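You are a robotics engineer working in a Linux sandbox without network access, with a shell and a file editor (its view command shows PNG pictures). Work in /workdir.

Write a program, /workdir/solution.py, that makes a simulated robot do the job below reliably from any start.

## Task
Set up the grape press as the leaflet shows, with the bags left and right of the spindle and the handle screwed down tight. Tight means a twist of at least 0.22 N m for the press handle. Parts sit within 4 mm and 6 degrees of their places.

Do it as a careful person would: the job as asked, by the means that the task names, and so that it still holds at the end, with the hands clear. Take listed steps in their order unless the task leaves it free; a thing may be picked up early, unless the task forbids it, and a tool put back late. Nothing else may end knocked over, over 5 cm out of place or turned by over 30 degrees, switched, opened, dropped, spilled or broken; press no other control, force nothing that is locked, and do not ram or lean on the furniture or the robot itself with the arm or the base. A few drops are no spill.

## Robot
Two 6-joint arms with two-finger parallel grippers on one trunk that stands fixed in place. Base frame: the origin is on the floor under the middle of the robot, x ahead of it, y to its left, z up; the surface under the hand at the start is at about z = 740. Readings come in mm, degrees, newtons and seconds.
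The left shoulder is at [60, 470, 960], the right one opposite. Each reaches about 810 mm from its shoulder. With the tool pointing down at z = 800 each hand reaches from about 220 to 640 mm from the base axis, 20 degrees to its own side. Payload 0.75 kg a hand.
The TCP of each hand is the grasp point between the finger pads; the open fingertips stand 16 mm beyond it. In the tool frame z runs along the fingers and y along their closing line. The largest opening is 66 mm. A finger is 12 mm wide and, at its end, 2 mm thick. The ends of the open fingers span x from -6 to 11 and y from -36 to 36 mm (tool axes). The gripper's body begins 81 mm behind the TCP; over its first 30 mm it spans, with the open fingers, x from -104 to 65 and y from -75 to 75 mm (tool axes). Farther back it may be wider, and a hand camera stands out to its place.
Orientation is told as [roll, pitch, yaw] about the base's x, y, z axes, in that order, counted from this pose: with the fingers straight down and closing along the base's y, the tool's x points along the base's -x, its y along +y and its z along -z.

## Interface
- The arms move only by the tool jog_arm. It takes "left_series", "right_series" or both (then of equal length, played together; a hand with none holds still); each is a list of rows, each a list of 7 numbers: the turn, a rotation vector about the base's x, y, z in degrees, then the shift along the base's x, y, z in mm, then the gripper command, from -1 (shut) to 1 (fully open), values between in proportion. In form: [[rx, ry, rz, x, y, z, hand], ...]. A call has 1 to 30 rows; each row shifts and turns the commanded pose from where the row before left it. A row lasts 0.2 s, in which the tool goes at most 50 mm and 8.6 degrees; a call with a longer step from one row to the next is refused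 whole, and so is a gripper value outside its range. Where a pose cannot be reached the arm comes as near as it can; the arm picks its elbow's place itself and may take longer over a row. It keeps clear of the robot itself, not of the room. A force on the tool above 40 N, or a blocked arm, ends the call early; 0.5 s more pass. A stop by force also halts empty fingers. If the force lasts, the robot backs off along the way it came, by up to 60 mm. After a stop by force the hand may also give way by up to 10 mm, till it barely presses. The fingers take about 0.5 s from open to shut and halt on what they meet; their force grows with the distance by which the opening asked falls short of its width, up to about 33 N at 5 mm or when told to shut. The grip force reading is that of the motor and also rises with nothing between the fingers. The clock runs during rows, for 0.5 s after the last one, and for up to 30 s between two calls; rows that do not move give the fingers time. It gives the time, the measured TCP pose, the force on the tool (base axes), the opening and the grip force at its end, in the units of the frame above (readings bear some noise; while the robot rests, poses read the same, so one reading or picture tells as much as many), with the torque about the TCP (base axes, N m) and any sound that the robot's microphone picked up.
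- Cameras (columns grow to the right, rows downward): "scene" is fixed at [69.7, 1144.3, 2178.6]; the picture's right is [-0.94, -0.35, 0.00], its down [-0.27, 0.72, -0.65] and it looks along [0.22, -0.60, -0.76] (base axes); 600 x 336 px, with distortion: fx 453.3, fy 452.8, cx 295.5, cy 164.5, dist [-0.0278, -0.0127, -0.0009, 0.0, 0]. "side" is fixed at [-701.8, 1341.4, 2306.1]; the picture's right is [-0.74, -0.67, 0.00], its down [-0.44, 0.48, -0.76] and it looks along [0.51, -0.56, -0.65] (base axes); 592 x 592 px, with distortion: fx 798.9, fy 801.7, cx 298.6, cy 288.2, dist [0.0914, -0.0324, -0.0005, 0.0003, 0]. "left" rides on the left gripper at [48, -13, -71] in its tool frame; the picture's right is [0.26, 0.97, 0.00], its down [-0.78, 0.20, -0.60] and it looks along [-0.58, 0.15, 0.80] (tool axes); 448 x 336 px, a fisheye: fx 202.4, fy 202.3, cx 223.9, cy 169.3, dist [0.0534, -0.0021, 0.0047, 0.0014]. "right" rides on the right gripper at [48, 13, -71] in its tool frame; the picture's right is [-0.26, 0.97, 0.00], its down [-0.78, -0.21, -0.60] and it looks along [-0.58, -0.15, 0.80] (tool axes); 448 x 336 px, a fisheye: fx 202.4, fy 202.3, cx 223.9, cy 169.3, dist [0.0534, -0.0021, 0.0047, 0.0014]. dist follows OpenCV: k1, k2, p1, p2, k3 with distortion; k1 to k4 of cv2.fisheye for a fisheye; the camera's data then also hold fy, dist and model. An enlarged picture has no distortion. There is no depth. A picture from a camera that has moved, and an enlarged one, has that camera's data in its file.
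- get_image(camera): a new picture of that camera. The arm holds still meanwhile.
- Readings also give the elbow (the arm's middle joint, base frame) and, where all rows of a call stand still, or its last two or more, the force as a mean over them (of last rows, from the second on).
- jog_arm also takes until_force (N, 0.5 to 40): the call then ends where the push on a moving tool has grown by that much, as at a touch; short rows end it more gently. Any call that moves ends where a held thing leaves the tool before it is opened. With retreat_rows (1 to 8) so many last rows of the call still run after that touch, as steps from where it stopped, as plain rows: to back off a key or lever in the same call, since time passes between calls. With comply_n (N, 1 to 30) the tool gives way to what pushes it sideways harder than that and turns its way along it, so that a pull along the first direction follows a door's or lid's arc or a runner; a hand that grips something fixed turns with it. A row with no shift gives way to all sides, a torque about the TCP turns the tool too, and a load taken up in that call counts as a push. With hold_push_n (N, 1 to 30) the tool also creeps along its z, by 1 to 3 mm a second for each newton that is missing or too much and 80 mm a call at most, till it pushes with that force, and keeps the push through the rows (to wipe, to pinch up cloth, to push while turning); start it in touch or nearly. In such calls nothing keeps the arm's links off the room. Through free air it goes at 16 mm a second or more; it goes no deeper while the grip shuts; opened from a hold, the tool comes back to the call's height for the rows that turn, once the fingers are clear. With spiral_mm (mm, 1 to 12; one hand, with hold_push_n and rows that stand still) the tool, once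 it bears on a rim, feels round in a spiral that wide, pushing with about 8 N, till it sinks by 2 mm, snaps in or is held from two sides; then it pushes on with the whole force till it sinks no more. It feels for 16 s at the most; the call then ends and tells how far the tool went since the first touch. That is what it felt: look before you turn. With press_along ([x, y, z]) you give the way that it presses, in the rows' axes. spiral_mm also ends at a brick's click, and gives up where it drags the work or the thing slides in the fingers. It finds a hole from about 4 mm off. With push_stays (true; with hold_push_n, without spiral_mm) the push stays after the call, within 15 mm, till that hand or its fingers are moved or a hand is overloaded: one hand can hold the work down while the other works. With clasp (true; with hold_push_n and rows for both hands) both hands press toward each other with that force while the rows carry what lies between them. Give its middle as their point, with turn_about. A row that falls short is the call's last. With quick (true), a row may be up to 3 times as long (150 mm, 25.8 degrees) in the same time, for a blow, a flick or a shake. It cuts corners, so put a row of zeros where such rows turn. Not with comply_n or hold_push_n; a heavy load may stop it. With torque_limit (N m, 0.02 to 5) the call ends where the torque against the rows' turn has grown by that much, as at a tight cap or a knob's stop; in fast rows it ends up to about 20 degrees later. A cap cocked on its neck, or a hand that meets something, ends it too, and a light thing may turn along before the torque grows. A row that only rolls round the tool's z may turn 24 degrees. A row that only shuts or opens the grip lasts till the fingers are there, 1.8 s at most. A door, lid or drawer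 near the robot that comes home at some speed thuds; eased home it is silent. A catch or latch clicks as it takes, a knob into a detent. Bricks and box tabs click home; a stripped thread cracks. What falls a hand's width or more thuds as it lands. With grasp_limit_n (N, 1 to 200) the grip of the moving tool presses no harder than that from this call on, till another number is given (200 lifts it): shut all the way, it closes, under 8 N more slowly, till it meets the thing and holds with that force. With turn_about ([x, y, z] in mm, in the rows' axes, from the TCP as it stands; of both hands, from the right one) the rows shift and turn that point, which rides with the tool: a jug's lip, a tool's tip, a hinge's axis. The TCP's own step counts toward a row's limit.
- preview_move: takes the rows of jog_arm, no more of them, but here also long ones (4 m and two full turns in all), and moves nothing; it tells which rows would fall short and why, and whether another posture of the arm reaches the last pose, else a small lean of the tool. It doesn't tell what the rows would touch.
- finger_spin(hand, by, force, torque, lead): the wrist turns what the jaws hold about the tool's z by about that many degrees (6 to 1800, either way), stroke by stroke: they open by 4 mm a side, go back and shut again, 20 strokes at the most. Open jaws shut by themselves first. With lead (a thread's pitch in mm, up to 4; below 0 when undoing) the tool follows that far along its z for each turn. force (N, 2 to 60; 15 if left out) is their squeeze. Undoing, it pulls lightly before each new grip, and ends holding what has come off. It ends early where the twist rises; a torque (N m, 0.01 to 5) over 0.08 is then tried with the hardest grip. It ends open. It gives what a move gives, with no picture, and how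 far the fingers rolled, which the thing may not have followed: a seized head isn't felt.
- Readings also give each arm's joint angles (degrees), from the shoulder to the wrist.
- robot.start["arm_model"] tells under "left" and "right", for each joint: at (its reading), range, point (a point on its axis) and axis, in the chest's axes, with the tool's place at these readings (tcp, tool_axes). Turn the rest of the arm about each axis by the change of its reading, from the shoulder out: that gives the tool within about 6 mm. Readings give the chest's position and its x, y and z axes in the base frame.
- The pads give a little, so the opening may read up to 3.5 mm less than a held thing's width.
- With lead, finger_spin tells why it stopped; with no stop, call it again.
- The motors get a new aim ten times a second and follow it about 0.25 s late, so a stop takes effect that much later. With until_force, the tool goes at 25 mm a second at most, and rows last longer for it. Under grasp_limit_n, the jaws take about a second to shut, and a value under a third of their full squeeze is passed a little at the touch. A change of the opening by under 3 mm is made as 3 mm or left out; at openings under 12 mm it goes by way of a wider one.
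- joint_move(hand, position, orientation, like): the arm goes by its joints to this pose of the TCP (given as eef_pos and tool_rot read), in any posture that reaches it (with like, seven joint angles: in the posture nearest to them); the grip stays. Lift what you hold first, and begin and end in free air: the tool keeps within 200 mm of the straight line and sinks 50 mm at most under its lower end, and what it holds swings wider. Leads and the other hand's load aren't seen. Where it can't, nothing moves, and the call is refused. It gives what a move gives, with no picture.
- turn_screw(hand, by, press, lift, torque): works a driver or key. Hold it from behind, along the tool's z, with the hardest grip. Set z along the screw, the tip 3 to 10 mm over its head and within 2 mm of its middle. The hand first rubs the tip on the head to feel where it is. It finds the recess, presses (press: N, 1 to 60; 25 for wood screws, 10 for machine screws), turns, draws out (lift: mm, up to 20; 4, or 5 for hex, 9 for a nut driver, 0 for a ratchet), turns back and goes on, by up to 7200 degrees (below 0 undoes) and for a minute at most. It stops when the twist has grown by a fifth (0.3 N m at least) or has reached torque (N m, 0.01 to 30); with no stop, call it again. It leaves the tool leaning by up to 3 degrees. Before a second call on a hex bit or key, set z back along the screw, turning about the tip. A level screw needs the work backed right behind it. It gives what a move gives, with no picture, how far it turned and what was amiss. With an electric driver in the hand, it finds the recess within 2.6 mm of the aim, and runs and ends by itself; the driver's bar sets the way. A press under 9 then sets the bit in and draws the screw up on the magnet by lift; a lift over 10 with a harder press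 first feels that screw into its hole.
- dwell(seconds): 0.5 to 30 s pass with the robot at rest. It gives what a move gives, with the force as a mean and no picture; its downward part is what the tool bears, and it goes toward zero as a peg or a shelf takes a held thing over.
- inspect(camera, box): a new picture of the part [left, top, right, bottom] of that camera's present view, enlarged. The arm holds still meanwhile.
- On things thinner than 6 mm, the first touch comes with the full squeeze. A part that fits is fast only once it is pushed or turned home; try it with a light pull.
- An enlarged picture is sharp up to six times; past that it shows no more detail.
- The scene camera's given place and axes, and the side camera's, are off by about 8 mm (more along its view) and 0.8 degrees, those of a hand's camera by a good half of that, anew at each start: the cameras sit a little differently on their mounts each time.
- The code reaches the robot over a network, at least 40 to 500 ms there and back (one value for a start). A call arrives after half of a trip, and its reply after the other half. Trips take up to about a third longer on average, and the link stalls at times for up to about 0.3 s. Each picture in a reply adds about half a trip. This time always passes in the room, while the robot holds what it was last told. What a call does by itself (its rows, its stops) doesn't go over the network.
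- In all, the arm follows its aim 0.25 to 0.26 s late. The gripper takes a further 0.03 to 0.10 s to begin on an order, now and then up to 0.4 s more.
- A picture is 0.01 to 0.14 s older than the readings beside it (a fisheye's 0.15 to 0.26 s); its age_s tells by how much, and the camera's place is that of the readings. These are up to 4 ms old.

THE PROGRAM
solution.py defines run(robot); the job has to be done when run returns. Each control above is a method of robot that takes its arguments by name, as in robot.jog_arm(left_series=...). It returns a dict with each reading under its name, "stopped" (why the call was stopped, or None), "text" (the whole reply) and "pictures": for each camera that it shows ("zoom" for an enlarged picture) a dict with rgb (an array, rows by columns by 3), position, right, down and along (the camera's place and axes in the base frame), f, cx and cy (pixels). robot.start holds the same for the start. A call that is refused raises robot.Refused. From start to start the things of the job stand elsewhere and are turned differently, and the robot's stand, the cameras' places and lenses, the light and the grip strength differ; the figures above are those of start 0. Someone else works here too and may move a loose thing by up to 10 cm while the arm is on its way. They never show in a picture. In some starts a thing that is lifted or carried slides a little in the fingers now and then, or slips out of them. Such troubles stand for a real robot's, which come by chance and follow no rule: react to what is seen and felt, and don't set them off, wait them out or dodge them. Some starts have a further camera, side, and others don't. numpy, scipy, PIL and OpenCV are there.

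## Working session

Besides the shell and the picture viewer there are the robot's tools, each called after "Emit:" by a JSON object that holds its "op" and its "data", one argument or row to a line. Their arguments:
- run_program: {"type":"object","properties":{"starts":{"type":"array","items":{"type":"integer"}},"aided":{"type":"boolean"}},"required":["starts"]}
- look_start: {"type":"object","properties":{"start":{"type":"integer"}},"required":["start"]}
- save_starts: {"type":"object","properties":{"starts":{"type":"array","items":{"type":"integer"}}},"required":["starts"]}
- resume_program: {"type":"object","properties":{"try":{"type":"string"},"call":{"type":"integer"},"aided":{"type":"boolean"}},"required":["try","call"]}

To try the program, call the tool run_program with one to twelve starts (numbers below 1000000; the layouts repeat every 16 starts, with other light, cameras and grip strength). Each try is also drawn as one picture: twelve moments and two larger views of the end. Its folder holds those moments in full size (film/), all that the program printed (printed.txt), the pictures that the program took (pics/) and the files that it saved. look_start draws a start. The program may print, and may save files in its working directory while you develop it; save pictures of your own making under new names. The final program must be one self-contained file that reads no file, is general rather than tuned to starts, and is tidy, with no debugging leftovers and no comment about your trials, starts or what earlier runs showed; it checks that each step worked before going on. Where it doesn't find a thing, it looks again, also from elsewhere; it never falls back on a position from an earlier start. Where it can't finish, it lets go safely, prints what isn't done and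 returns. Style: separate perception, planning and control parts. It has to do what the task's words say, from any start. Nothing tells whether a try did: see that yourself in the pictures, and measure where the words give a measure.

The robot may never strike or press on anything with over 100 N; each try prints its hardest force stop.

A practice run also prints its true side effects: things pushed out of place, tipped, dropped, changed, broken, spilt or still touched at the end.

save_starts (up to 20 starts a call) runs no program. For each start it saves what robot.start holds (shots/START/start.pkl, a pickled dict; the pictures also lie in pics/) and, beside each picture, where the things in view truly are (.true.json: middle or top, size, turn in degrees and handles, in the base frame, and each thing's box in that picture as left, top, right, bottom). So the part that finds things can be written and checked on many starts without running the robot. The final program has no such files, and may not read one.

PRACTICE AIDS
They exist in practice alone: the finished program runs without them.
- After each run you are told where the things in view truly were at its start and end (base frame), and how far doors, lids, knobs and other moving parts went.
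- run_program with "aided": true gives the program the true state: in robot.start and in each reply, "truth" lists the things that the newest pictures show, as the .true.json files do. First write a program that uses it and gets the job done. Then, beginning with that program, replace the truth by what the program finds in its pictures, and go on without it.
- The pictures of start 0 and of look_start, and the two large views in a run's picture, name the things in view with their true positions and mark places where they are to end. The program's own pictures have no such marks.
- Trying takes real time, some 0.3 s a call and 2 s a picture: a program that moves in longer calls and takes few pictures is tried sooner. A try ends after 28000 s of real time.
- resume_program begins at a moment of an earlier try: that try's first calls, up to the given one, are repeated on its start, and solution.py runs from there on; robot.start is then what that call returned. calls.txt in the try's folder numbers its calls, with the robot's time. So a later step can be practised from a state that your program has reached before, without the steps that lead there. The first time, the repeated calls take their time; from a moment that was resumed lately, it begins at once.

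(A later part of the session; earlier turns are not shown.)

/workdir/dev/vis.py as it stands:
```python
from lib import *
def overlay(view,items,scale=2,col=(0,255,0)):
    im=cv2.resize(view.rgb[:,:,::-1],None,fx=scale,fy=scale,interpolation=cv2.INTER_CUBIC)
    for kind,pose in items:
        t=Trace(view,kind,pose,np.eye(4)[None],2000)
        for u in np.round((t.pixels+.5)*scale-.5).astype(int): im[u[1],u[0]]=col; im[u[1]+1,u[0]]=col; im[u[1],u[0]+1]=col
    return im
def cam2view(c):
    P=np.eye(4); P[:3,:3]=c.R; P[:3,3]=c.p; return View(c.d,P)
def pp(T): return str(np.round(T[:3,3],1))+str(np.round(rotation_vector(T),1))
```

```bash
cd /workdir; ls runs/037_start89 | head -40; for s in 84 85 87 81; do echo "=== $s"; grep -n -A400 -m1 '^twist' runs/037_start$s/log.txt | grep -v 'far \|regain\|sync\|at grasp' | cut -c1-130 | awk '{ if ($2=="turned") printf "%s:%s ", $3, $8; else print "\n" $0 }' | grep -v '^$' | tail -42; done
```

```text
calls.txt
done0.ck
done1.ck
done10.ck
done11.ck
done12.ck
done13.ck
done14.ck
done15.ck
done2.ck
done3.ck
done4.ck
done5.ck
done6.ck
done7.ck
done8.ck
done9.ck
film
film.png
fits.pk
glides.pk
log.txt
pics
printed.txt
solution.py
survey.ck
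views.pk
=== 84
569-twist right 50 30 call 1406
570-   close handle share 0.61 n 208 d [ 1.6 -1.8  0.5] [ 0.1 -0.2  2.5] err [ 5.5 -0.3 -1.1  0. ] doubt [0.3 0.2 0.1 0.3 0.1 0.2]
571-   close handle share 0.58 n 186 d [ 0.2  0.6 -0.2] [ 0.2  0.2 -0.4] err [ 5.7  0.3 -1.3  0. ] doubt [0.3 0.2 0.1 0.3 0.1 0.1]
573-   shut 33.6 for 34 [ 0.  -0.4 -2.7]
8:0.19] 12:0.18] 16:0.24] 20:0.2] 24:0.23] 28:0.21] 30:0.2] 
581-twist left 55 30 call 1430
582-   close handle share 0.59 n 178 d [ 1.6  0.6 -0.2] [-0.1 -0.2  2.3] err [ 7.3  0.9 -0.7  0. ] doubt [0.3 0.2 0.1 0.3 0.1 0.2]
583-   close handle share 0.60 n 161 d [ 0.5 -0.1  0. ] [-0.   0.  -0.2] err [ 7.7  0.8 -0.7  0. ] doubt [0.3 0.1 0.1 0.2 0.1 0.1]
586-   shut 32.0 for 34 [-0.7 -0.9  0.1]
8:0.09] 16:0.04] 24:0.15] 30:0.14] 
591-twist left 60 30 call 1452
592-   close handle share 0.57 n 178 d [-0.2 -0.6  0. ] [-0.  -0.  -0.8] err [ 7.6  0.2 -0.9  0. ] doubt [0.3 0.2 0.2 0.3 0.1 0.1]
593-   close handle share 0.49 n 130 d [-0.8 -0.1  0.3] [0.5 0.5 0.1] err [ 6.9 -0.  -0.6  0. ] doubt [0.5 0.1 0.2 0.2 0.2 0.1]
595-   shut 33.3 for 34 [-0.7 -0.5  0.4]
8:0.18] 12:0.21] 16:0.18] 20:0.21] 24:0.21] 28:0.22] 30:0.22] 
603-twist right 45 70 call 1476
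604-   close handle share 0.57 n 195 d [-3.1  2.6 -0.9] [-0.  -0.2  2.4] err [ 3.8  2.6 -1.7  0. ] doubt [0.3 0.2 0.1 0.2 0.1 0.2]
605-   close handle share 0.54 n 174 d [-0.2 -0.8  0.6] [ 0.2  0.  -0.3] err [ 3.6  1.7 -1.1  0. ] doubt [0.3 0.2 0.1 0.2 0.1 0.1]
607-   shut 33.3 for 34 [ 0.3 -0.1  1. ]
8:0.19] 12:0.2] 16:0.09] 24:0.14] 32:0.08] 40:0.06] 48:0.06] 56:0.17] 64:0.25] 68:0.3] 70:0.28] 
619-twist right 45 30 call 1506
620-   close handle share 0.70 n 222 d [ 1.7 -1.3  0.2] [-0.2 -0.   1.7] err [ 5.3  0.5 -0.5  0. ] doubt [0.3 0.2 0.1 0.4 0.1 0.2]
621-   close handle share 0.62 n 190 d [ 0.9  0.2 -0.5] [-0.2 -0.   0.3] err [ 6.1  0.7 -1.1  0. ] doubt [0.3 0.2 0.1 0.5 0.1 0.2]
623-   shut 33.3 for 34 [-0.1  0.4 -0.7]
8:0.07] 16:0.32] 20:0.36] 24:0.34] 28:0.34] 30:0.34] 
630-twist left 60 30 call 1531
631-   close handle share 0.48 n 136 d [0.7 1.7 1.1] [-0.3 -0.3  4.4] err [ 6.8  2.4 -0.2  0. ] doubt [0.2 0.1 0.2 0.5 0.1 0.2]
632-   close handle share 0.53 n 124 d [ 0.2 -0.2 -0.1] [ 0.  -0.1  0.8] err [ 7.   2.2 -0.3  0. ] doubt [0.2 0.1 0.2 0.7 0.1 0.1]
638-Trouble: the left hand is held up by something.
641-twist right 50 30 call 1555
644-   close handle share 0.49 n 151 d [-1.5 -1.9  0. ] [-0.  -0.3  5.9] err [ 5.4  0.2 -0.3  0. ] doubt [0.2 0.2 0.3 1.  0.2 0.5]
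645-   close handle share 0.51 n 161 d [-0.3 -0.2  0.1] [-0.1 -0.2  2. ] err [ 5.1  0.1 -0.3  0. ] doubt [0.2 0.2 0.3 1.  0.2 0.3]
647-   shut 33.0 for 34 [0.6 0.4 0.2]
8:0.34] 12:0.3] 16:0.34] 20:0.25] 24:0.31] 28:0.37] 30:0.33] 
655-twist left 55 50 call 1586
656-   close handle share 0.53 n 157 d [ 1.9  1.8 -0.2] [-0.3  0.1  0.8] err [ 7.   2.  -0.7  0. ] doubt [0.2 0.2 0.1 0.9 0.2 0.4]
658-   close handle share 0.51 n 101 d [-0.1 -0.3  0.3] [ 0.1  0.1 -1.1] err [ 6.9  1.7 -0.5  0. ] doubt [0.2 0.2 0.2 1.1 0.2 0.3]
661-   shut 32.6 for 34 [ 1.3 -1.6  4.6]
8:0.59] 
663-The handle is tight: it took a twist of 0.59 N m.
664-The press is set up.
665-wall 2900 cpu 129 MB 344 {'jog_arm': (863, 2080), 'joint_move': (6, 4), 'preview_move': (128, 55), 'dwell': (243, 242), 'get_i
=== 85
717-         ^^^^^^^^^^^^^^^^^^^^
718-  File "/workdir/dev/exp.py", line 28, in full
719-    checkpoints(robot); lib.run(robot)
720-                        ~~~~~~~^^^^^^^
721-  File "/workdir/dev/lib.py", line 2226, in run
722-    assembly.build()
723-    ~~~~~~~~~~~~~~^^
724-  File "/workdir/dev/lib.py", line 2207, in build
725-    self.cell.persist(self.screw_down, attempts=6)
726-    ~~~~~~~~~~~~~~~~~^^^^^^^^^^^^^^^^^^^^^^^^^^^^^
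727-  File "/workdir/dev/lib.py", line 1579, in persist
728-    return step()
729-  File "/workdir/dev/lib.py", line 2196, in screw_down
730-    twist = Winder(self.handler, self.done[-1], seat).tighten()
731-  File "/workdir/dev/lib.py", line 2082, in tighten
732-    twist = self.twist()
733-  File "/workdir/dev/lib.py", line 2064, in twist
734-    arm, held = self.handler.grip(self.handle, option)
735-                ~~~~~~~~~~~~~~~~~^^^^^^^^^^^^^^^^^^^^^
736-  File "/workdir/dev/lib.py", line 1797, in grip
737-    if self.close_up(arm, thing, [0.4, 0.4, 2, 2, 2, 1]) > 2:
738-       ~~~~~~~~~~~~~^^^^^^^^^^^^^^^^^^^^^^^^^^^^^^^^^^^^
739-  File "/workdir/dev/lib.py", line 1777, in close_up
740-    fit = best_fit(thing.kind, thing.pose, [view], spread, widenings=(1, 2))
741-  File "/workdir/dev/harness.py", line 53, in _wrap
742-    def _wrap(kind,pose,views,spread,frame=None,widenings=(1,2,4)): return best_fit(kind,pose,views,spread,frame,widenings=wid
743-                                                                           ~~~~~~~~^^^^^^^^^^^^^^^^^^^^^^^^^^^^^^^^^^^^^^^^^^^
744-  File "/workdir/dev/harness.py", line 46, in best_fit
745-    f=_bf(kind,pose,views,spread,frame,**k)
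746-  File "/workdir/dev/lib.py", line 804, in best_fit
747-    fits.append(fit_pose(kind, pose, views, widening * np.array(spread), frame, seed))
748-                ~~~~~~~~^^^^^^^^^^^^^^^^^^^^^^^^^^^^^^^^^^^^^^^^^^^^^^^^^^^^^^^^^^^^^
749-  File "/workdir/dev/lib.py", line 785, in fit_pose
750-    x = search_pose(traces, np.random.default_rng(seed))
751-  File "/workdir/dev/lib.py", line 760, in search_pose
752-    scatter = np.linalg.cholesky(np.linalg.inv(4 * np.eye(size) + 3 * stiffness / blur ** 2))
754-    r = gufunc(a, signature=signature)
756-    raise LinAlgError("Matrix is not positive definite")
757-numpy.linalg.LinAlgError: Matrix is not positive definite
758-wall 3802 cpu 138 MB 341 {'jog_arm': (915, 2606), 'joint_move': (17, 18), 'preview_move': (142, 97), 'dwell': (273, 376), 'get
=== 87
529-   close handle share 0.47 n 150 d [ 1.3 -1.3 -0.6] [-0.1 -0.1 -8. ] err [ 9.6  3.9 -0.6  0. ] doubt [0.3 0.2 0.2 0.1 0.1 0.1]
530-   close handle share 0.51 n 153 d [-0.9  0.5  0.3] [ 0.3  0.1 -0.4] err [ 8.7  4.3 -0.2  0. ] doubt [0.3 0.2 0.2 0.1 0.2 0.1]
532-   shut 33.1 for 34 [ 0.2 -0.1 -2.1]
8:0.17] 12:0.2] 
535-twist right 45 70 call 1360
536-   close handle share 0.63 n 206 d [-1.9  2.9 -0.8] [-0.4  0.1  5.5] err [ 6.9  7.3 -1.1  0. ] doubt [0.5 0.3 0.2 0.1 0.1 0.2]
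537-   close handle share 0.63 n 194 d [0.1 0.5 0.3] [ 0.  -0.   1.2] err [ 7.   7.7 -0.8  0. ] doubt [0.3 0.2 0.3 0.1 0.1 0.1]
539-   shut 33.5 for 34 [-0.4 -0.2 -2. ]
8:0.21] 12:0.15] 20:0.15] 28:0.18] 32:0.14] 40:0.11] 48:0.09] 56:0.02] 64:0.16] 70:0.13] 
550-twist right 40 50 call 1386
551-   close handle share 0.84 n 248 d [ 0.7 -0.9 -0.2] [ 0.2  0.1 -1. ] err [ 7.7  6.8 -1.6  0. ] doubt [0.3 0.2 0.1 0.2 0.  0.2]
552-   close handle share 0.80 n 243 d [ 0.2  0.1 -0.3] [ 0.2 -0.1  0. ] err [ 7.9  6.8 -1.9  0. ] doubt [0.3 0.2 0.1 0.2 0.1 0.1]
554-   shut 33.1 for 34 [ 0.2  0.1 -1.1]
8:-0.02] 16:0.06] 24:0.09] 32:0.15] 40:0.27] 44:0.38] 48:0.29] 50:0.41] 
563-twist right 50 30 call 1408
564-   close handle share 0.64 n 180 d [ 0.8 -1.1  0.8] [0.  0.1 3.5] err [ 8.7  5.7 -0.5  0. ] doubt [0.2 0.2 0.1 0.3 0.1 0.2]
565-   close handle share 0.58 n 166 d [ 0.5 -0.1 -0.2] [ 0.   0.2 -1.8] err [ 9.2  5.6 -0.7  0. ] doubt [0.2 0.1 0.1 0.2 0.1 0.1]
567-   shut 32.8 for 34 [-0.6 -0.1 -1.3]
8:0.36] 12:0.38] 16:0.42] 20:0.41] 24:0.42] 28:0.34] 30:0.44] 
575-twist left 60 12 call 1434
576-   close handle share 0.47 n 126 d [ 0.  -0.6  0.8] [-0.1 -0.2  3.1] err [ 9.2  5.1 -0.2  0. ] doubt [0.2 0.2 0.2 0.3 0.1 0.1]
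577-   close handle share 0.52 n 115 d [ 1.8 -1.8 -0.1] [-0.2 -0.1 -0.3] err [11.   3.3 -0.3  0. ] doubt [0.2 0.1 0.1 0.2 0.1 0.1]
582-Trouble: the left hand is held up by something.
585-twist right 50 12 call 1457
588-   close handle share 0.57 n 158 d [-2.4  2.  -0.2] [ 0.2 -0.1  5.2] err [ 8.6  5.3 -0.5  0. ] doubt [0.2 0.2 0.2 0.2 0.1 0.2]
589-   close handle share 0.51 n 144 d [ 0.2 -0.2 -0.5] [-0.1 -0.2 -0.9] err [ 8.8  5.1 -1.   0. ] doubt [0.2 0.2 0.2 0.4 0.1 0.2]
591-   shut 33.5 for 34 [ 0.7 -0.5  0.3]
8:0.32] 12:0.32] 
594-twist left 60 12 call 1480
595-   close handle share 0.39 n 122 d [ 3.3 -2.2 -0. ] [ 0.3  0.1 -4.7] err [12.1  2.9 -1.1  0. ] doubt [0.2 0.2 0.2 0.3 0.2 0.2]
596-   close handle share 0.33 n 77 d [-2.1  2.   0.5] [-0.5 -0.3  1.3] err [ 9.9  5.  -0.6  0. ] doubt [0.2 0.2 0.5 0.3 0.3 0.1]
597-Trouble: the handle is not where it was.
600-twist left 60 12 call 1495
602-   close handle share 0.36 n 106 d [-1.8  1.   0.5] [ 0.6  0.1 -4.4] err [10.3  3.8 -0.6  0. ] doubt [0.2 0.2 0.2 0.3 0.1 0.1]
604-   close handle share 0.32 n 77 d [-0.3  2.3  0.2] [-0.3 -0.2  1.2] err [10.   6.1 -0.4  0. ] doubt [0.2 0.2 0.4 0.3 0.3 0.1]
605-Trouble: the handle is not where it was.
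608-twist left 60 12 call 1510
610-   close handle share 0.38 n 112 d [ 2.9 -1.6 -1.1] [ 0.5  0.1 -5.5] err [13.2  2.1 -1.6  0. ] doubt [0.2 0.2 0.3 0.3 0.2 0.2]
611-   close handle share 0.45 n 112 d [-1.9  0.6  1. ] [ 0.4  0.2 -1.5] err [11.3  2.7 -0.7  0. ] doubt [0.2 0.2 0.3 0.2 0.2 0.1]
618-Trouble: the left hand is held up by something.
621-Not done: no hand can take hold of the handle's hub. Still to do: tightening the handle.
625-wall 3037 cpu 136 MB 344 {'jog_arm': (794, 2095), 'joint_move': (9, 8), 'preview_move': (126, 69), 'dwell': (248, 297), 'get_i
=== 81
```

```bash
cd /workdir; sed -n 88,125p runs/037_start87/log.txt | cut -c1-200; grep -n "^ *41[0-9]\|^ *40[0-9]" runs/037_start87/calls.txt | cut -c1-200; echo ======; sed -n 40,100p runs/037_start85/log.txt | cut -c1-200; grep -n "^ *31[0-9]" runs/037_start85/calls.txt | cut -c1-200; cat /tmp/g.py
```

```text
   down 27 [-1.5  1.  22.2]
   anchor left share 0.91 n 570 d [ 0.6 -0.2 -0.1] [-0.1 -0.  -0. ] err None doubt [0.1 0.1 0.1 0.1 0.1 0.2]
   anchor right share 0.85 n 336 d [-0.3  0.9 -0.2] [0.  0.  0.1] err None doubt [0.1 0.1 0.1 0.2 0.3 0.3]
   held stave share 0.91 n 344 d [0.1 0.2 0.1] [-0.  -0.1  0. ] err [ 7.2  4.7 -0.6  1. ] doubt [0.1 0.1 0.2 0.3 0.3 0.3]
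   peck IN  [0.1 0.5 3.7] [-0.2 -0.2 -1.4] [-0.5 -0.2 -5.2]
   down 1 [ 0.3 -0.5  0.4]
   let go at [-0.3 -0.7  0.4]
   anchor left share 0.92 n 539 d [ 0.9 -0.1 -0.2] [-0.1 -0.  -0. ] err None doubt [0.1 0.1 0.1 0.1 0.1 0.1]
   anchor right share 0.85 n 323 d [-0.3  0.9 -0.3] [0. 0. 0.] err None doubt [0.1 0.1 0.1 0.2 0.3 0.3]
   placed stave share 0.97 n 377 d [-0.  -0.4 -0.4] [ 0.1  0.1 -0.1] err [8.  4.4 0.1 0. ] doubt [0.1 0.1 0.2 0.3 0.3 0.3]
stave call 396 right tilt 30 w 10 drop 0 cost 0.6 True
   close stave share 0.92 n 218 d [-0.7  0.7 -0.2] [-0.2  0.1 -0. ] err [ 7.4  5.3 -0.   0. ] doubt [0.3 0.1 0.1 0.1 0.4 0.4]
   close stave share 0.92 n 217 d [ 0.  -0.4 -0.3] [-0.1  0.  -0. ] err [ 7.5  5.  -0.4  0. ] doubt [0.3 0.1 0.2 0.1 0.5 0.3]
   at grasp [0.2 0.3 0.5]
   shut 9.0 for 10 [-0.   0.3  0. ]
   STOPPED 414 stopped in row 14 (left hand): the force on the tool passed its limit at 40 N (the readings are from after the stop) (hand on the other arm); the commanded pose is now the measured one
Trouble: the left arm stopped in row 14 (left hand): the force on the tool passed its limit at 40 N (the readings are from after the stop) (hand on the other arm); the commanded pose is now the measur
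   regain left 30 astray 17.0
   regain right 30 astray 23.5
   sync left [  0.5   1.7  -0.3   0.8  -0.6 -10.3]
   sync right [ 2.3 -2.2  0.2  4.2  4.9 22.7]
   anchor right share 0.97 n 328 d [0.6 0.9 0.5] [ 0.1 -0.   0.1] err None doubt [0.1 0.1 0.1 0.1 0.3 0.3]
   anchor left share 0.81 n 350 d [ 0.5 -0.1 -0.1] [-0.1 -0.1  0. ] err None doubt [0.1 0.1 0.1 0.2 0.3 0.2]
   held stave share 0.97 n 275 d [ 1.6  1.7 -0.1] [ 1.3 -0.9 -0.2] err [ 7.6  5.5 -0.1  2. ] doubt [0.1 0.2 0.2 0.4 0.4 0.4]
   down 105 [ -0.4  -0.4 104.6]
   down 86 [-2.   2.4 85.9]
      far 0 [1.4 1.6 6.8] [-0.    0.    0.3  -0.16 -0.09  0.1 ] [-1. -1.  1.  1. -1. -1.] [-0.01 -0.37  0.08 -0.1  -0.02  0.2 ] [13.4, 8.0, 1.0]
   down 66 [ 1.1 -0.6 67.5]
   down 47 [ 0.1 -0.8 46.9]
   down 27 [ 0.5 -1.2 26.8]
   anchor right share 0.87 n 256 d [0.9 0.7 0.2] [-0. -0. -0.] err None doubt [0.1 0.1 0.1 0.1 0.2 0.2]
   anchor left share 0.83 n 356 d [ 0.2 -0.1 -0.1] [-0.1 -0.1  0. ] err None doubt [0.1 0.1 0.1 0.1 0.2 0.2]
   held stave share 0.95 n 294 d [-0.3 -0.2  0.1] [-0.  -0.   0.2] err [ 7.2  5.5 -0.1  0. ] doubt [0.1 0.2 0.2 0.3 0.3 0.3]
   peck IN  [-0.4  0.5  3.1] [-0.2  0.7  0.8] [-0.9 -0.3 -3.8] [-1.3 -0.9 -9. ]
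   down 1 [1.  0.5 2. ]
   let go at [-0.3 -0.3  2. ]
   anchor right share 0.91 n 245 d [1.  0.9 0.1] [-0. -0.  0.] err None doubt [0.1 0.1 0.1 0.1 0.1 0.2]
   anchor left share 0.83 n 354 d [ 0.4 -0.2 -0. ] [-0.1 -0.   0. ] err None doubt [0.1 0.1 0.1 0.1 0.2 0.2]
400:400 597.9 s preview_move
401:401 603.6 s jog_arm
402:402 604.8 s dwell
403:403 605.0 s inspect
404:404 606.7 s jog_arm
405:405 607.8 s jog_arm
406:406 609.0 s dwell
407:407 609.1 s inspect
408:408 610.8 s jog_arm
409:409 611.9 s jog_arm
410:410 613.4 s jog_arm
411:411 615.1 s jog_arm
412:412 615.7 s preview_move
413:413 622.4 s jog_arm
414:414 625.8 s jog_arm
415:415 627.5 s dwell
416:416 629.4 s jog_arm
417:417 631.0 s dwell
418:418 633.0 s jog_arm
419:419 635.6 s jog_arm
======
== 1
bag call 254 right tilt 25 w 44 drop 0 cost 2.0 True
   close bag share 0.91 n 139 d [ 2.3 -2.3 -3. ] [ 0.   0.  -2.9] err [ 6.2  1.9 -3.   0. ] doubt [0.4 0.4 0.4 0.1 0.3 0.5]
   close bag share 0.94 n 145 d [ 0.5  0.  -2. ] [ 0.   0.1 -0.2] err [ 6.7  1.9 -5.   0. ] doubt [0.4 0.4 0.3 0.1 0.3 0.4]
   at grasp [-0.7 -0.7 -0.7]
   shut 45.2 for 44.2 [-0.2 -0.6 -0.4]
   anchor right share 0.98 n 256 d [ 0.5 -0.2  0. ] [-0.  -0.1 -0. ] err None doubt [0.1 0.1 0.1 0.2 0.2 0.4]
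   anchor left share 0.74 n 517 d [-0.2 -0.   0.4] [-0.1 -0.1  0. ] err None doubt [0.1 0.  0.1 0.1 0.3 0.1]
   held bag share 0.80 n 209 d [-3.2  3.7  1.4] [ 3.8  2.9 -0.4] err [ 4.3  2.  -1.2  3. ] doubt [0.5 0.2 0.4 0.3 0.4 0.3]
   down 27 [ 0.5 -0.5 24.4]
   anchor right share 0.98 n 278 d [ 0.7 -0.2 -0.3] [-0.  -0.2 -0. ] err None doubt [0.1 0.1 0.1 0.1 0.2 0.3]
   anchor left share 0.73 n 542 d [-0.2 -0.2  0.3] [-0.1  0.  -0. ] err None doubt [0.1 0.  0.1 0.1 0.2 0.1]
   held bag share 0.73 n 116 d [-0.7  0.2 -0.8] [-0.   1.1  0.1] err [ 5.1  2.5 -2.   5. ] doubt [0.6 0.7 0.4 0.4 0.4 0.4]
   down 7 [0.4 0.1 7.1]
   anchor right share 0.94 n 253 d [ 0.5 -0.3 -0.3] [-0.  -0.1 -0. ] err None doubt [0.1 0.1 0.1 0.1 0.2 0.3]
   anchor left share 0.74 n 592 d [-0.3 -0.3  0.3] [-0.1  0.  -0. ] err None doubt [0.1 0.  0.1 0.1 0.2 0.1]
   held bag share 0.70 n 103 d [ 0.2 -0.4 -0.8] [-0.   0.9  0.9] err [ 6.1  1.8 -3.2  4. ] doubt [1.  1.  0.6 0.6 0.4 0.6]
   let go at [ 0.3 -0.1  2.3]
   anchor right share 0.97 n 453 d [ 0.6 -0.4 -0.4] [-0.  -0.1 -0.1] err None doubt [0.1 0.1 0.1 0.1 0.1 0.2]
   placed bag share 0.93 n 116 d [-0.1 -3.5 -0. ] [-0.   0.  -0.3] err [ 5.   0.8 -0.   0. ] doubt [0.  0.  0.3 0.3 0.4 0.1]
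   miss 3.5 0.3
slide call 305 right tilt 25 pad [ -1. -14.  61.] gap 11 cost 1.2
   close bag share 0.99 n 184 d [ 0.6  0.2 -0.7] [0.3 0.  0. ] err [ 5.6  0.9 -0.7  0. ] doubt [0.4 0.4 0.3 0.1 0.2 0.7]
      far 1 [-1.4  0.3 -5.4] [-0.08 -0.   -0.82 -0.07  0.36 -0.02] [-1. -1. -1.  1.  1.  1.] [-0.07  0.01 -1.45 -0.06  0.92 -0.15] [-6.7, -6.5, -3.9]
   close bag share 0.99 n 177 d [-0.1  0.5 -0.1] [ 0.1  0.  -0. ] err [ 5.6  1.3 -0.9  0. ] doubt [0.4 0.3 0.3 0.1 0.2 0.6]
   STOPPED 316 stopped in row 12 (right hand): the force on the tool passed its limit at 40 N (the readings are from after the stop); the commanded pose is now the measured one
Trouble: the right arm stopped in row 12 (right hand): the force on the tool passed its limit at 40 N (the readings are from after the stop); the commanded pose is now the measured one.
   regain left 0 astray 4.5
   regain right 30 astray 20.9
   sync left [0. 0. 0. 0. 0. 0.]
   sync right [ -2.7   2.8   0.3  -3.8  -3.1 -33.4]
   again bag share 1.00 n 184 d [1.5 1.3 0.9] [-0.   0.  -0.2] err [6.  0.6 0.1 0. ] doubt [0.4 0.4 0.6 0.2 0.4 0.8]
   anchor right share 0.99 n 822 d [ 0.1 -0.3  0. ] [ 0.  -0.1 -0.1] err None doubt [0.  0.  0.1 0.  0.  0.1]
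   placed bag share 0.98 n 181 d [-0.5  0.4 -0.6] [ 0.6 -0.3 -0.1] err [ 5.3  0.7 -0.5  0. ] doubt [0.6 0.5 0.3 0.3 0.3 0.8]
   miss 2.1 1.1
The bag sits 2.1 mm and 1.1 degrees from its place.
checkpoint done1 call 334 time 560.2
== 2
stave call 334 right tilt 70 w 42 drop 2 cost 5.0 True
   close stave share 0.96 n 125 d [-0.8  1.1 -0.5] [ 0.1 -0.1  0.3] err [3.4 2.5 0.  0. ] doubt [0.1 0.3 1.8 0.4 0.1 0.1]
   close stave share 0.99 n 118 d [-0.1  0.1  0.1] [-0. -0. -0.] err [3.3 2.6 0.1 0. ] doubt [0.1 0.3 1.8 0.3 0.1 0.1]
   at grasp [-1.5  1.5  0.7]
   shut 40.9 for 42 [-1.4  1.   0.9]
   anchor right share 0.57 n 29 d [ 1.8  0.8 -1.1] [-0. -0. -0.] err None doubt [0.1 0.1 0.1 0.3 0.2 0.4]
   anchor left share 0.74 n 416 d [ 1.  -0.2  0.1] [-0.1 -0.1  0. ] err None doubt [0.1 0.1 0.1 0.1 0.2 0.2]
   held stave share 0.94 n 212 d [-0.2 -2.8 -1.8] [-1.1 -0.5 -0.2] err [ 4.7  1.5 -0.3  1. ] doubt [0.2 0.1 0.2 0.4 0.4 0.3]
   down 62 [-0.4 -0.7 62.9]
   down 45 [ 0.3 -0.3 43.9]
   down 27 [-2.5  2.1 24.4]
   anchor right share 0.76 n 67 d [ 2.3  0.5 -0.1] [ 0.1 -0.  -0. ] err None doubt [0.1 0.1 0.1 0.3 0.2 1. ]
   anchor left share 0.84 n 415 d [ 1.   0.3 -0. ] [-0.1 -0.   0. ] err None doubt [0.1 0.1 0.1 0.1 0.2 0.1]
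   held stave share 0.86 n 202 d [-1.2  0.3  0.8] [-0.   0.3  0.1] err [ 4.5  2.  -0.5  1. ] doubt [0.2 0.1 0.3 0.3 0.4 0.3]
   peck out [-2.7  2.9  2.2] [-1.4  4.  -0.3] [-1.4  3.9 -0.8] [-1.2  2.9 -1.4]
Trouble: the right hand is held up by something.
   regain left 0 astray 2.7
   regain right 30 astray 1.2
   sync left [-0.  -0.1 -0.   0.4 -0.2  0.5]
   sync right [ 0.2 -0.2 -0.1  0.4 -0.4  2.4]
   anchor right share 0.98 n 305 d [1.1 0.8 0.7] [ 0.  -0.1  0.1] err None doubt [0.1 0.1 0.1 0.2 0.2 0.2]
   anchor left share 0.77 n 493 d [ 0.2 -0.6 -0.2] [-0.1  0.  -0. ] err None doubt [0.1 0.1 0.1 0.1 0.3 0.2]
   held stave share 0.91 n 300 d [4.3 1.8 0.9] [ 1.3 -2.2  0.1] err [ 5.3  1.  -0.7  2. ] doubt [0.2 0.1 0.1 0.3 0.4 0.3]
310:310 523.5 s inspect
311:311 525.7 s jog_arm
312:312 527.0 s jog_arm
313:313 528.2 s jog_arm
314:314 529.6 s dwell
315:315 530.0 s inspect
316:316 533.4 s jog_arm
317:317 535.2 s dwell
318:318 536.3 s jog_arm
319:319 538.2 s dwell
import sys; sys.path.insert(0,'/workdir/dev')
from lib import *; import pickle
np.set_printoptions(suppress=True,linewidth=220)
G=pickle.load(open(f'/workdir/runs/{sys.argv[1]}/glides.pk','rb'))
for g in G:
    if int(sys.argv[2])<=g['n']<=int(sys.argv[3]): print(g['n'],g['hand'][0],int(g['fine']),'want',g['want'].round(1),'got-want',(g['got']-g['want']).round(1)[1:3],'aim-read',(g['aim']-g['readings']).round(1)[1:3],'read',g['readings'].round(1)[1:3],'miss',g['miss'].round(1),'F',np.round(g['force']))
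```

```bash
cd /workdir; python3 /tmp/g.py 037_start87 385 440; grep -n "checkpoint\|^stave\|^bag" runs/037_start87/log.txt | head -12; python3 /tmp/g.py 037_start85 296 320; ls runs/037_start87/film; cat dev/offline.py | head -40; cat dev/look.py; cat dev/ed.py
```

```text
385 l 1 want [49.  48.7 50.9 -3.3 40.3  5.5] got-want [ 0.1 -0.2] aim-read [-0.8 -0.4] read [48.4 51. ] miss [0.1 0.5 0.2] F [-11.  11.  -2.]
386 l 1 want [49.  48.8 51.7 -3.4 39.3  5.6] got-want [0.  0.1] aim-read [-0.8  0.1] read [48.4 52.1] miss [-0.2 -0.2 -0.4] F [ 2. -1.  4.]
387 l 1 want [49.  48.8 52.2 -3.4 38.7  5.6] got-want [0.  0.4] aim-read [-0.8  0. ] read [48.4 52.9] miss [-0.5 -0.2 -1.8] F [ 2. -2.  4.]
388 l 0 want [49.1 49.7 53.5 -3.7 36.5  5.9] got-want [ 0.1 -0.1] aim-read [-0.7  0.2] read [49.4 53.8] miss [ 0.3 -0.5 -0.6] F [ 1. -1.  4.]
390 l 0 want [49.  47.8 50.6 -3.2 41.1  4.9] got-want [0.  0.2] aim-read [-2.4 -0.8] read [47.4 51.1] miss [-0.1  0.2 -1.4] F [ 1.  0. -5.]
404 r 0 want [42.1 36.7 67.5  2.  46.1 -3.9] got-want [ 0.1 -0.5] aim-read [-0.5  0.1] read [36.6 67.7] miss [ 4.1 -1.9  2.4] F [3. 2. 4.]
405 r 1 want [42.1 36.8 67.4  2.  46.2 -3.9] got-want [ 0.3 -0.3] aim-read [-0.8  0.3] read [36.9 67.7] miss [ 1.  -1.  -2.1] F [-6. -4.  1.]
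408 r 0 want [42.1 38.2 69.6  2.1 42.5 -4.1] got-want [ 0.1 -0.1] aim-read [-0.5  0.3] read [38.1 70.2] miss [ 0.2  0.2 -0.2] F [2. 2. 3.]
409 r 1 want [42.1 38.3 70.9  2.2 40.5 -4.2] got-want [-0. -0.] aim-read [-0.5  0.3] read [38.1 71.5] miss [0.2 0.3 0.5] F [2. 2. 4.]
411 r 0 want [42.1 36.4 68.3  2.2 45.  -4.1] got-want [0.2 0.3] aim-read [-2.2 -0.8] read [36.4 69.3] miss [-2.4 -0.7 -4.6] F [ 1.  1. -6.]
433 r 0 want [ 27.9  43.1  37.5   8.6  71.6 -18.1] got-want [-0.3  0.3] aim-read [-0.1 -0.8] read [42.6 38.5] miss [-0.1 -2.8  0.7] F [4. 2. 5.]
434 r 1 want [ 27.9  42.8  38.1   8.6  71.2 -18.2] got-want [0.3 0.4] aim-read [-0.4 -1.1] read [42.9 39.1] miss [ 1.4 -0.1 -4.9] F [7. 4. 4.]
435 r 1 want [ 27.9  43.1  37.5   8.6  71.7 -18.1] got-want [ 0.2 -0.5] aim-read [-0.7 -1.1] read [43.1 37.6] miss [-0.1 -0.1  0.4] F [-14.  -7.  -6.]
436 r 1 want [ 27.9  43.3  40.6   8.8  69.  -18.7] got-want [-0.3 -0.1] aim-read [-0.4 -0.6] read [42.9 41.1] miss [0. 2. 4.] F [-8. -5. -2.]
437 r 1 want [ 27.9  43.   41.1   8.8  68.6 -18.7] got-want [ 0.3 -0.5] aim-read [-0.7 -0.1] read [43.2 41.2] miss [-0.4 -0.4 -0.8] F [-12.  -6.  -3.]
438 r 0 want [ 27.9  41.8  47.3   9.2  63.2 -19.6] got-want [ 0.8 -0.9] aim-read [-2.6  0.4] read [42.4 47.1] miss [ 0.4 -0.7 -4.2] F [19. 10.  2.]
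439 r 1 want [ 27.9  42.6  45.7   9.1  64.5 -19.4] got-want [-0.4  0.8] aim-read [-2.2 -1.4] read [42.  47.1] miss [-2.   2.4  0.2] F [ 2.  1. -6.]
440 r 1 want [ 27.9  42.2  50.2   9.4  60.1 -20.2] got-want [-0.4 -0.3] aim-read [-1.8 -0.1] read [41.6 50.6] miss [1.4 1.6 6.8] F [13.  8.  1.]
5:checkpoint survey call 182 time 260.7
7:bag call 182 right tilt 35 w 43 drop 0 cost 1.9 True
29:checkpoint done0 call 238 time 344.0
31:bag call 238 right tilt 30 w 43 drop 6 cost 2.4 True
52:checkpoint done1 call 289 time 423.5
54:stave call 289 right tilt 70 w 42 drop 2 cost 3.8 True
76:checkpoint done2 call 345 time 510.1
78:stave call 345 left tilt 40 w 42 drop 0 cost 1.5 False
98:stave call 396 right tilt 30 w 10 drop 0 cost 0.6 True
129:checkpoint done3 call 464 time 688.4
131:stave call 464 left tilt 55 w 10 drop 0 cost 1.9 True
154:checkpoint done4 call 517 time 766.8
299 r 1 want [  46.6   50.8   55.9  -28.7   57.9 -121.4] got-want [ 0.2 -0.4] aim-read [-0.7 -0.6] read [50.8 55.9] miss [1.  0.9 0.4] F [-2. -3.  1.]
300 r 1 want [  46.6   51.    55.4  -28.6   58.3 -121.6] got-want [0. 0.] aim-read [-0.7 -0.9] read [50.9 55.9] miss [ 0.3 -0.1 -0. ] F [-4. -4.  0.]
302 r 0 want [  46.6   48.9   53.   -27.6   62.7 -124.1] got-want [-0.1  0.3] aim-read [-2.  -1.9] read [48.7 53.8] miss [-0.3  0.1 -0.8] F [ 2.  3. -6.]
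311 r 1 want [  44.    47.1   34.6  -17.2   80.  -135.5] got-want [-0.4  1.7] aim-read [-0.2 -2.4] read [46.5 36.8] miss [-1.3  0.6 -4.9] F [8. 9. 5.]
312 r 1 want [  44.    46.6   35.5  -17.2   79.3 -135.4] got-want [0.  0.8] aim-read [-0.3 -3.4] read [46.5 36.8] miss [-1.4  0.3 -5.4] F [-7. -6. -4.]
313 r 1 want [  44.    46.7   35.4  -17.2   79.3 -135.4] got-want [ 0.1 -0.4] aim-read [-0.4 -2.7] read [46.6 35.5] miss [-0.6  0.7  1.2] F [-8. -8. -5.]
00_0s.png
01_52s.png
02_125s.png
03_207s.png
04_324s.png
05_497s.png
06_776s.png
07_955s.png
08_1175s.png
09_1454s.png
10_1883s.png
11_2246s.png
from lib import *
import json,time
L=json.load(open('/workdir/dev/layouts.json'))
BASES=[(510,50),(560,-50),(510,-50),(560,0),(560,-50),(560,-50),(560,0),(560,-100),(510,-100),(510,-150),(510,-50),(560,0),(510,-150),(510,-50),(510,50),(560,-100)]
KN={'stave':STAVE,'hoop':HOOP,'bag':BAG,'board':BOARD,'block':SPACER,'washer':WASHER,'handle':HANDLE}
def truth_things(T):
    out=[]
    for t in T:
        k=KN.get(t['name'].split()[-1])
        if k: out.append(Thing(k,shift(t['centre'][0],t['centre'][1],t['foot_top_z'][0])@turn(2,t['yaw'])))
    return out
def layout(s):
    base=shift(*BASES[s%16],TABLE_Z); th=truth_things(L[str(s%16)]['things'])
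    st=[t for t in th if t.kind is STAVE]; c=np.mean([t.pose[:3,3] for t in st],0)
    rack=shift(c[0],c[1],TABLE_Z)@turn(2,heading(st[0].pose[:3,0]))
    return base,[Thing(BASE,base),Thing(LEAFLET,base),Thing(RACK,rack)]+th
def desc(o): return '-' if o is None else '%s t%d w%d d%.0f c%.1f'%(o.hand[0].upper(),round(angle_between(o.grasp.pose[:3,2],-UP)),o.grasp.width,o.drop,o.cost)
def best(os,f=lambda o:True): return min([o for o in os if o and f(o)],key=lambda o:o.cost,default=None)
"""look.py RUN calls(list) kindname x y z yaw : montage of views with an overlay"""
import sys; sys.path.insert(0,'/workdir/dev')
from vis import *; import harness as H; from mont import mont
import lib
run=sys.argv[1]; V=H.views(run,set(eval(sys.argv[2])))
items=[(getattr(lib,sys.argv[3]),shift(*map(float,sys.argv[4:7]))@turn(2,float(sys.argv[7])))] if len(sys.argv)>3 else []
for d in V: print(d['n'],d['hand'],d['readings'].round(),d['view'].doubt)
mont([overlay(d['view'],items,1) for d in V],'/workdir/view/a.png',3,420)
def sub(path,a,b,n=1):
    path=path if path.startswith('/') else '/workdir/src/'+path
    s=open(path).read(); assert s.count(a)>=1,(path,a); open(path,'w').write(s.replace(a,b) if n==0 else s.replace(a,b,n))
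def cut(path,a,b,new):
    """replace from the start of a up to (not including) b; b None = to the end"""
    path=path if path.startswith('/') else '/workdir/src/'+path
    s=open(path).read(); i=s.index(a); j=len(s) if b is None else s.index(b,i); open(path,'w').write(s[:i]+new+s[j:])
```

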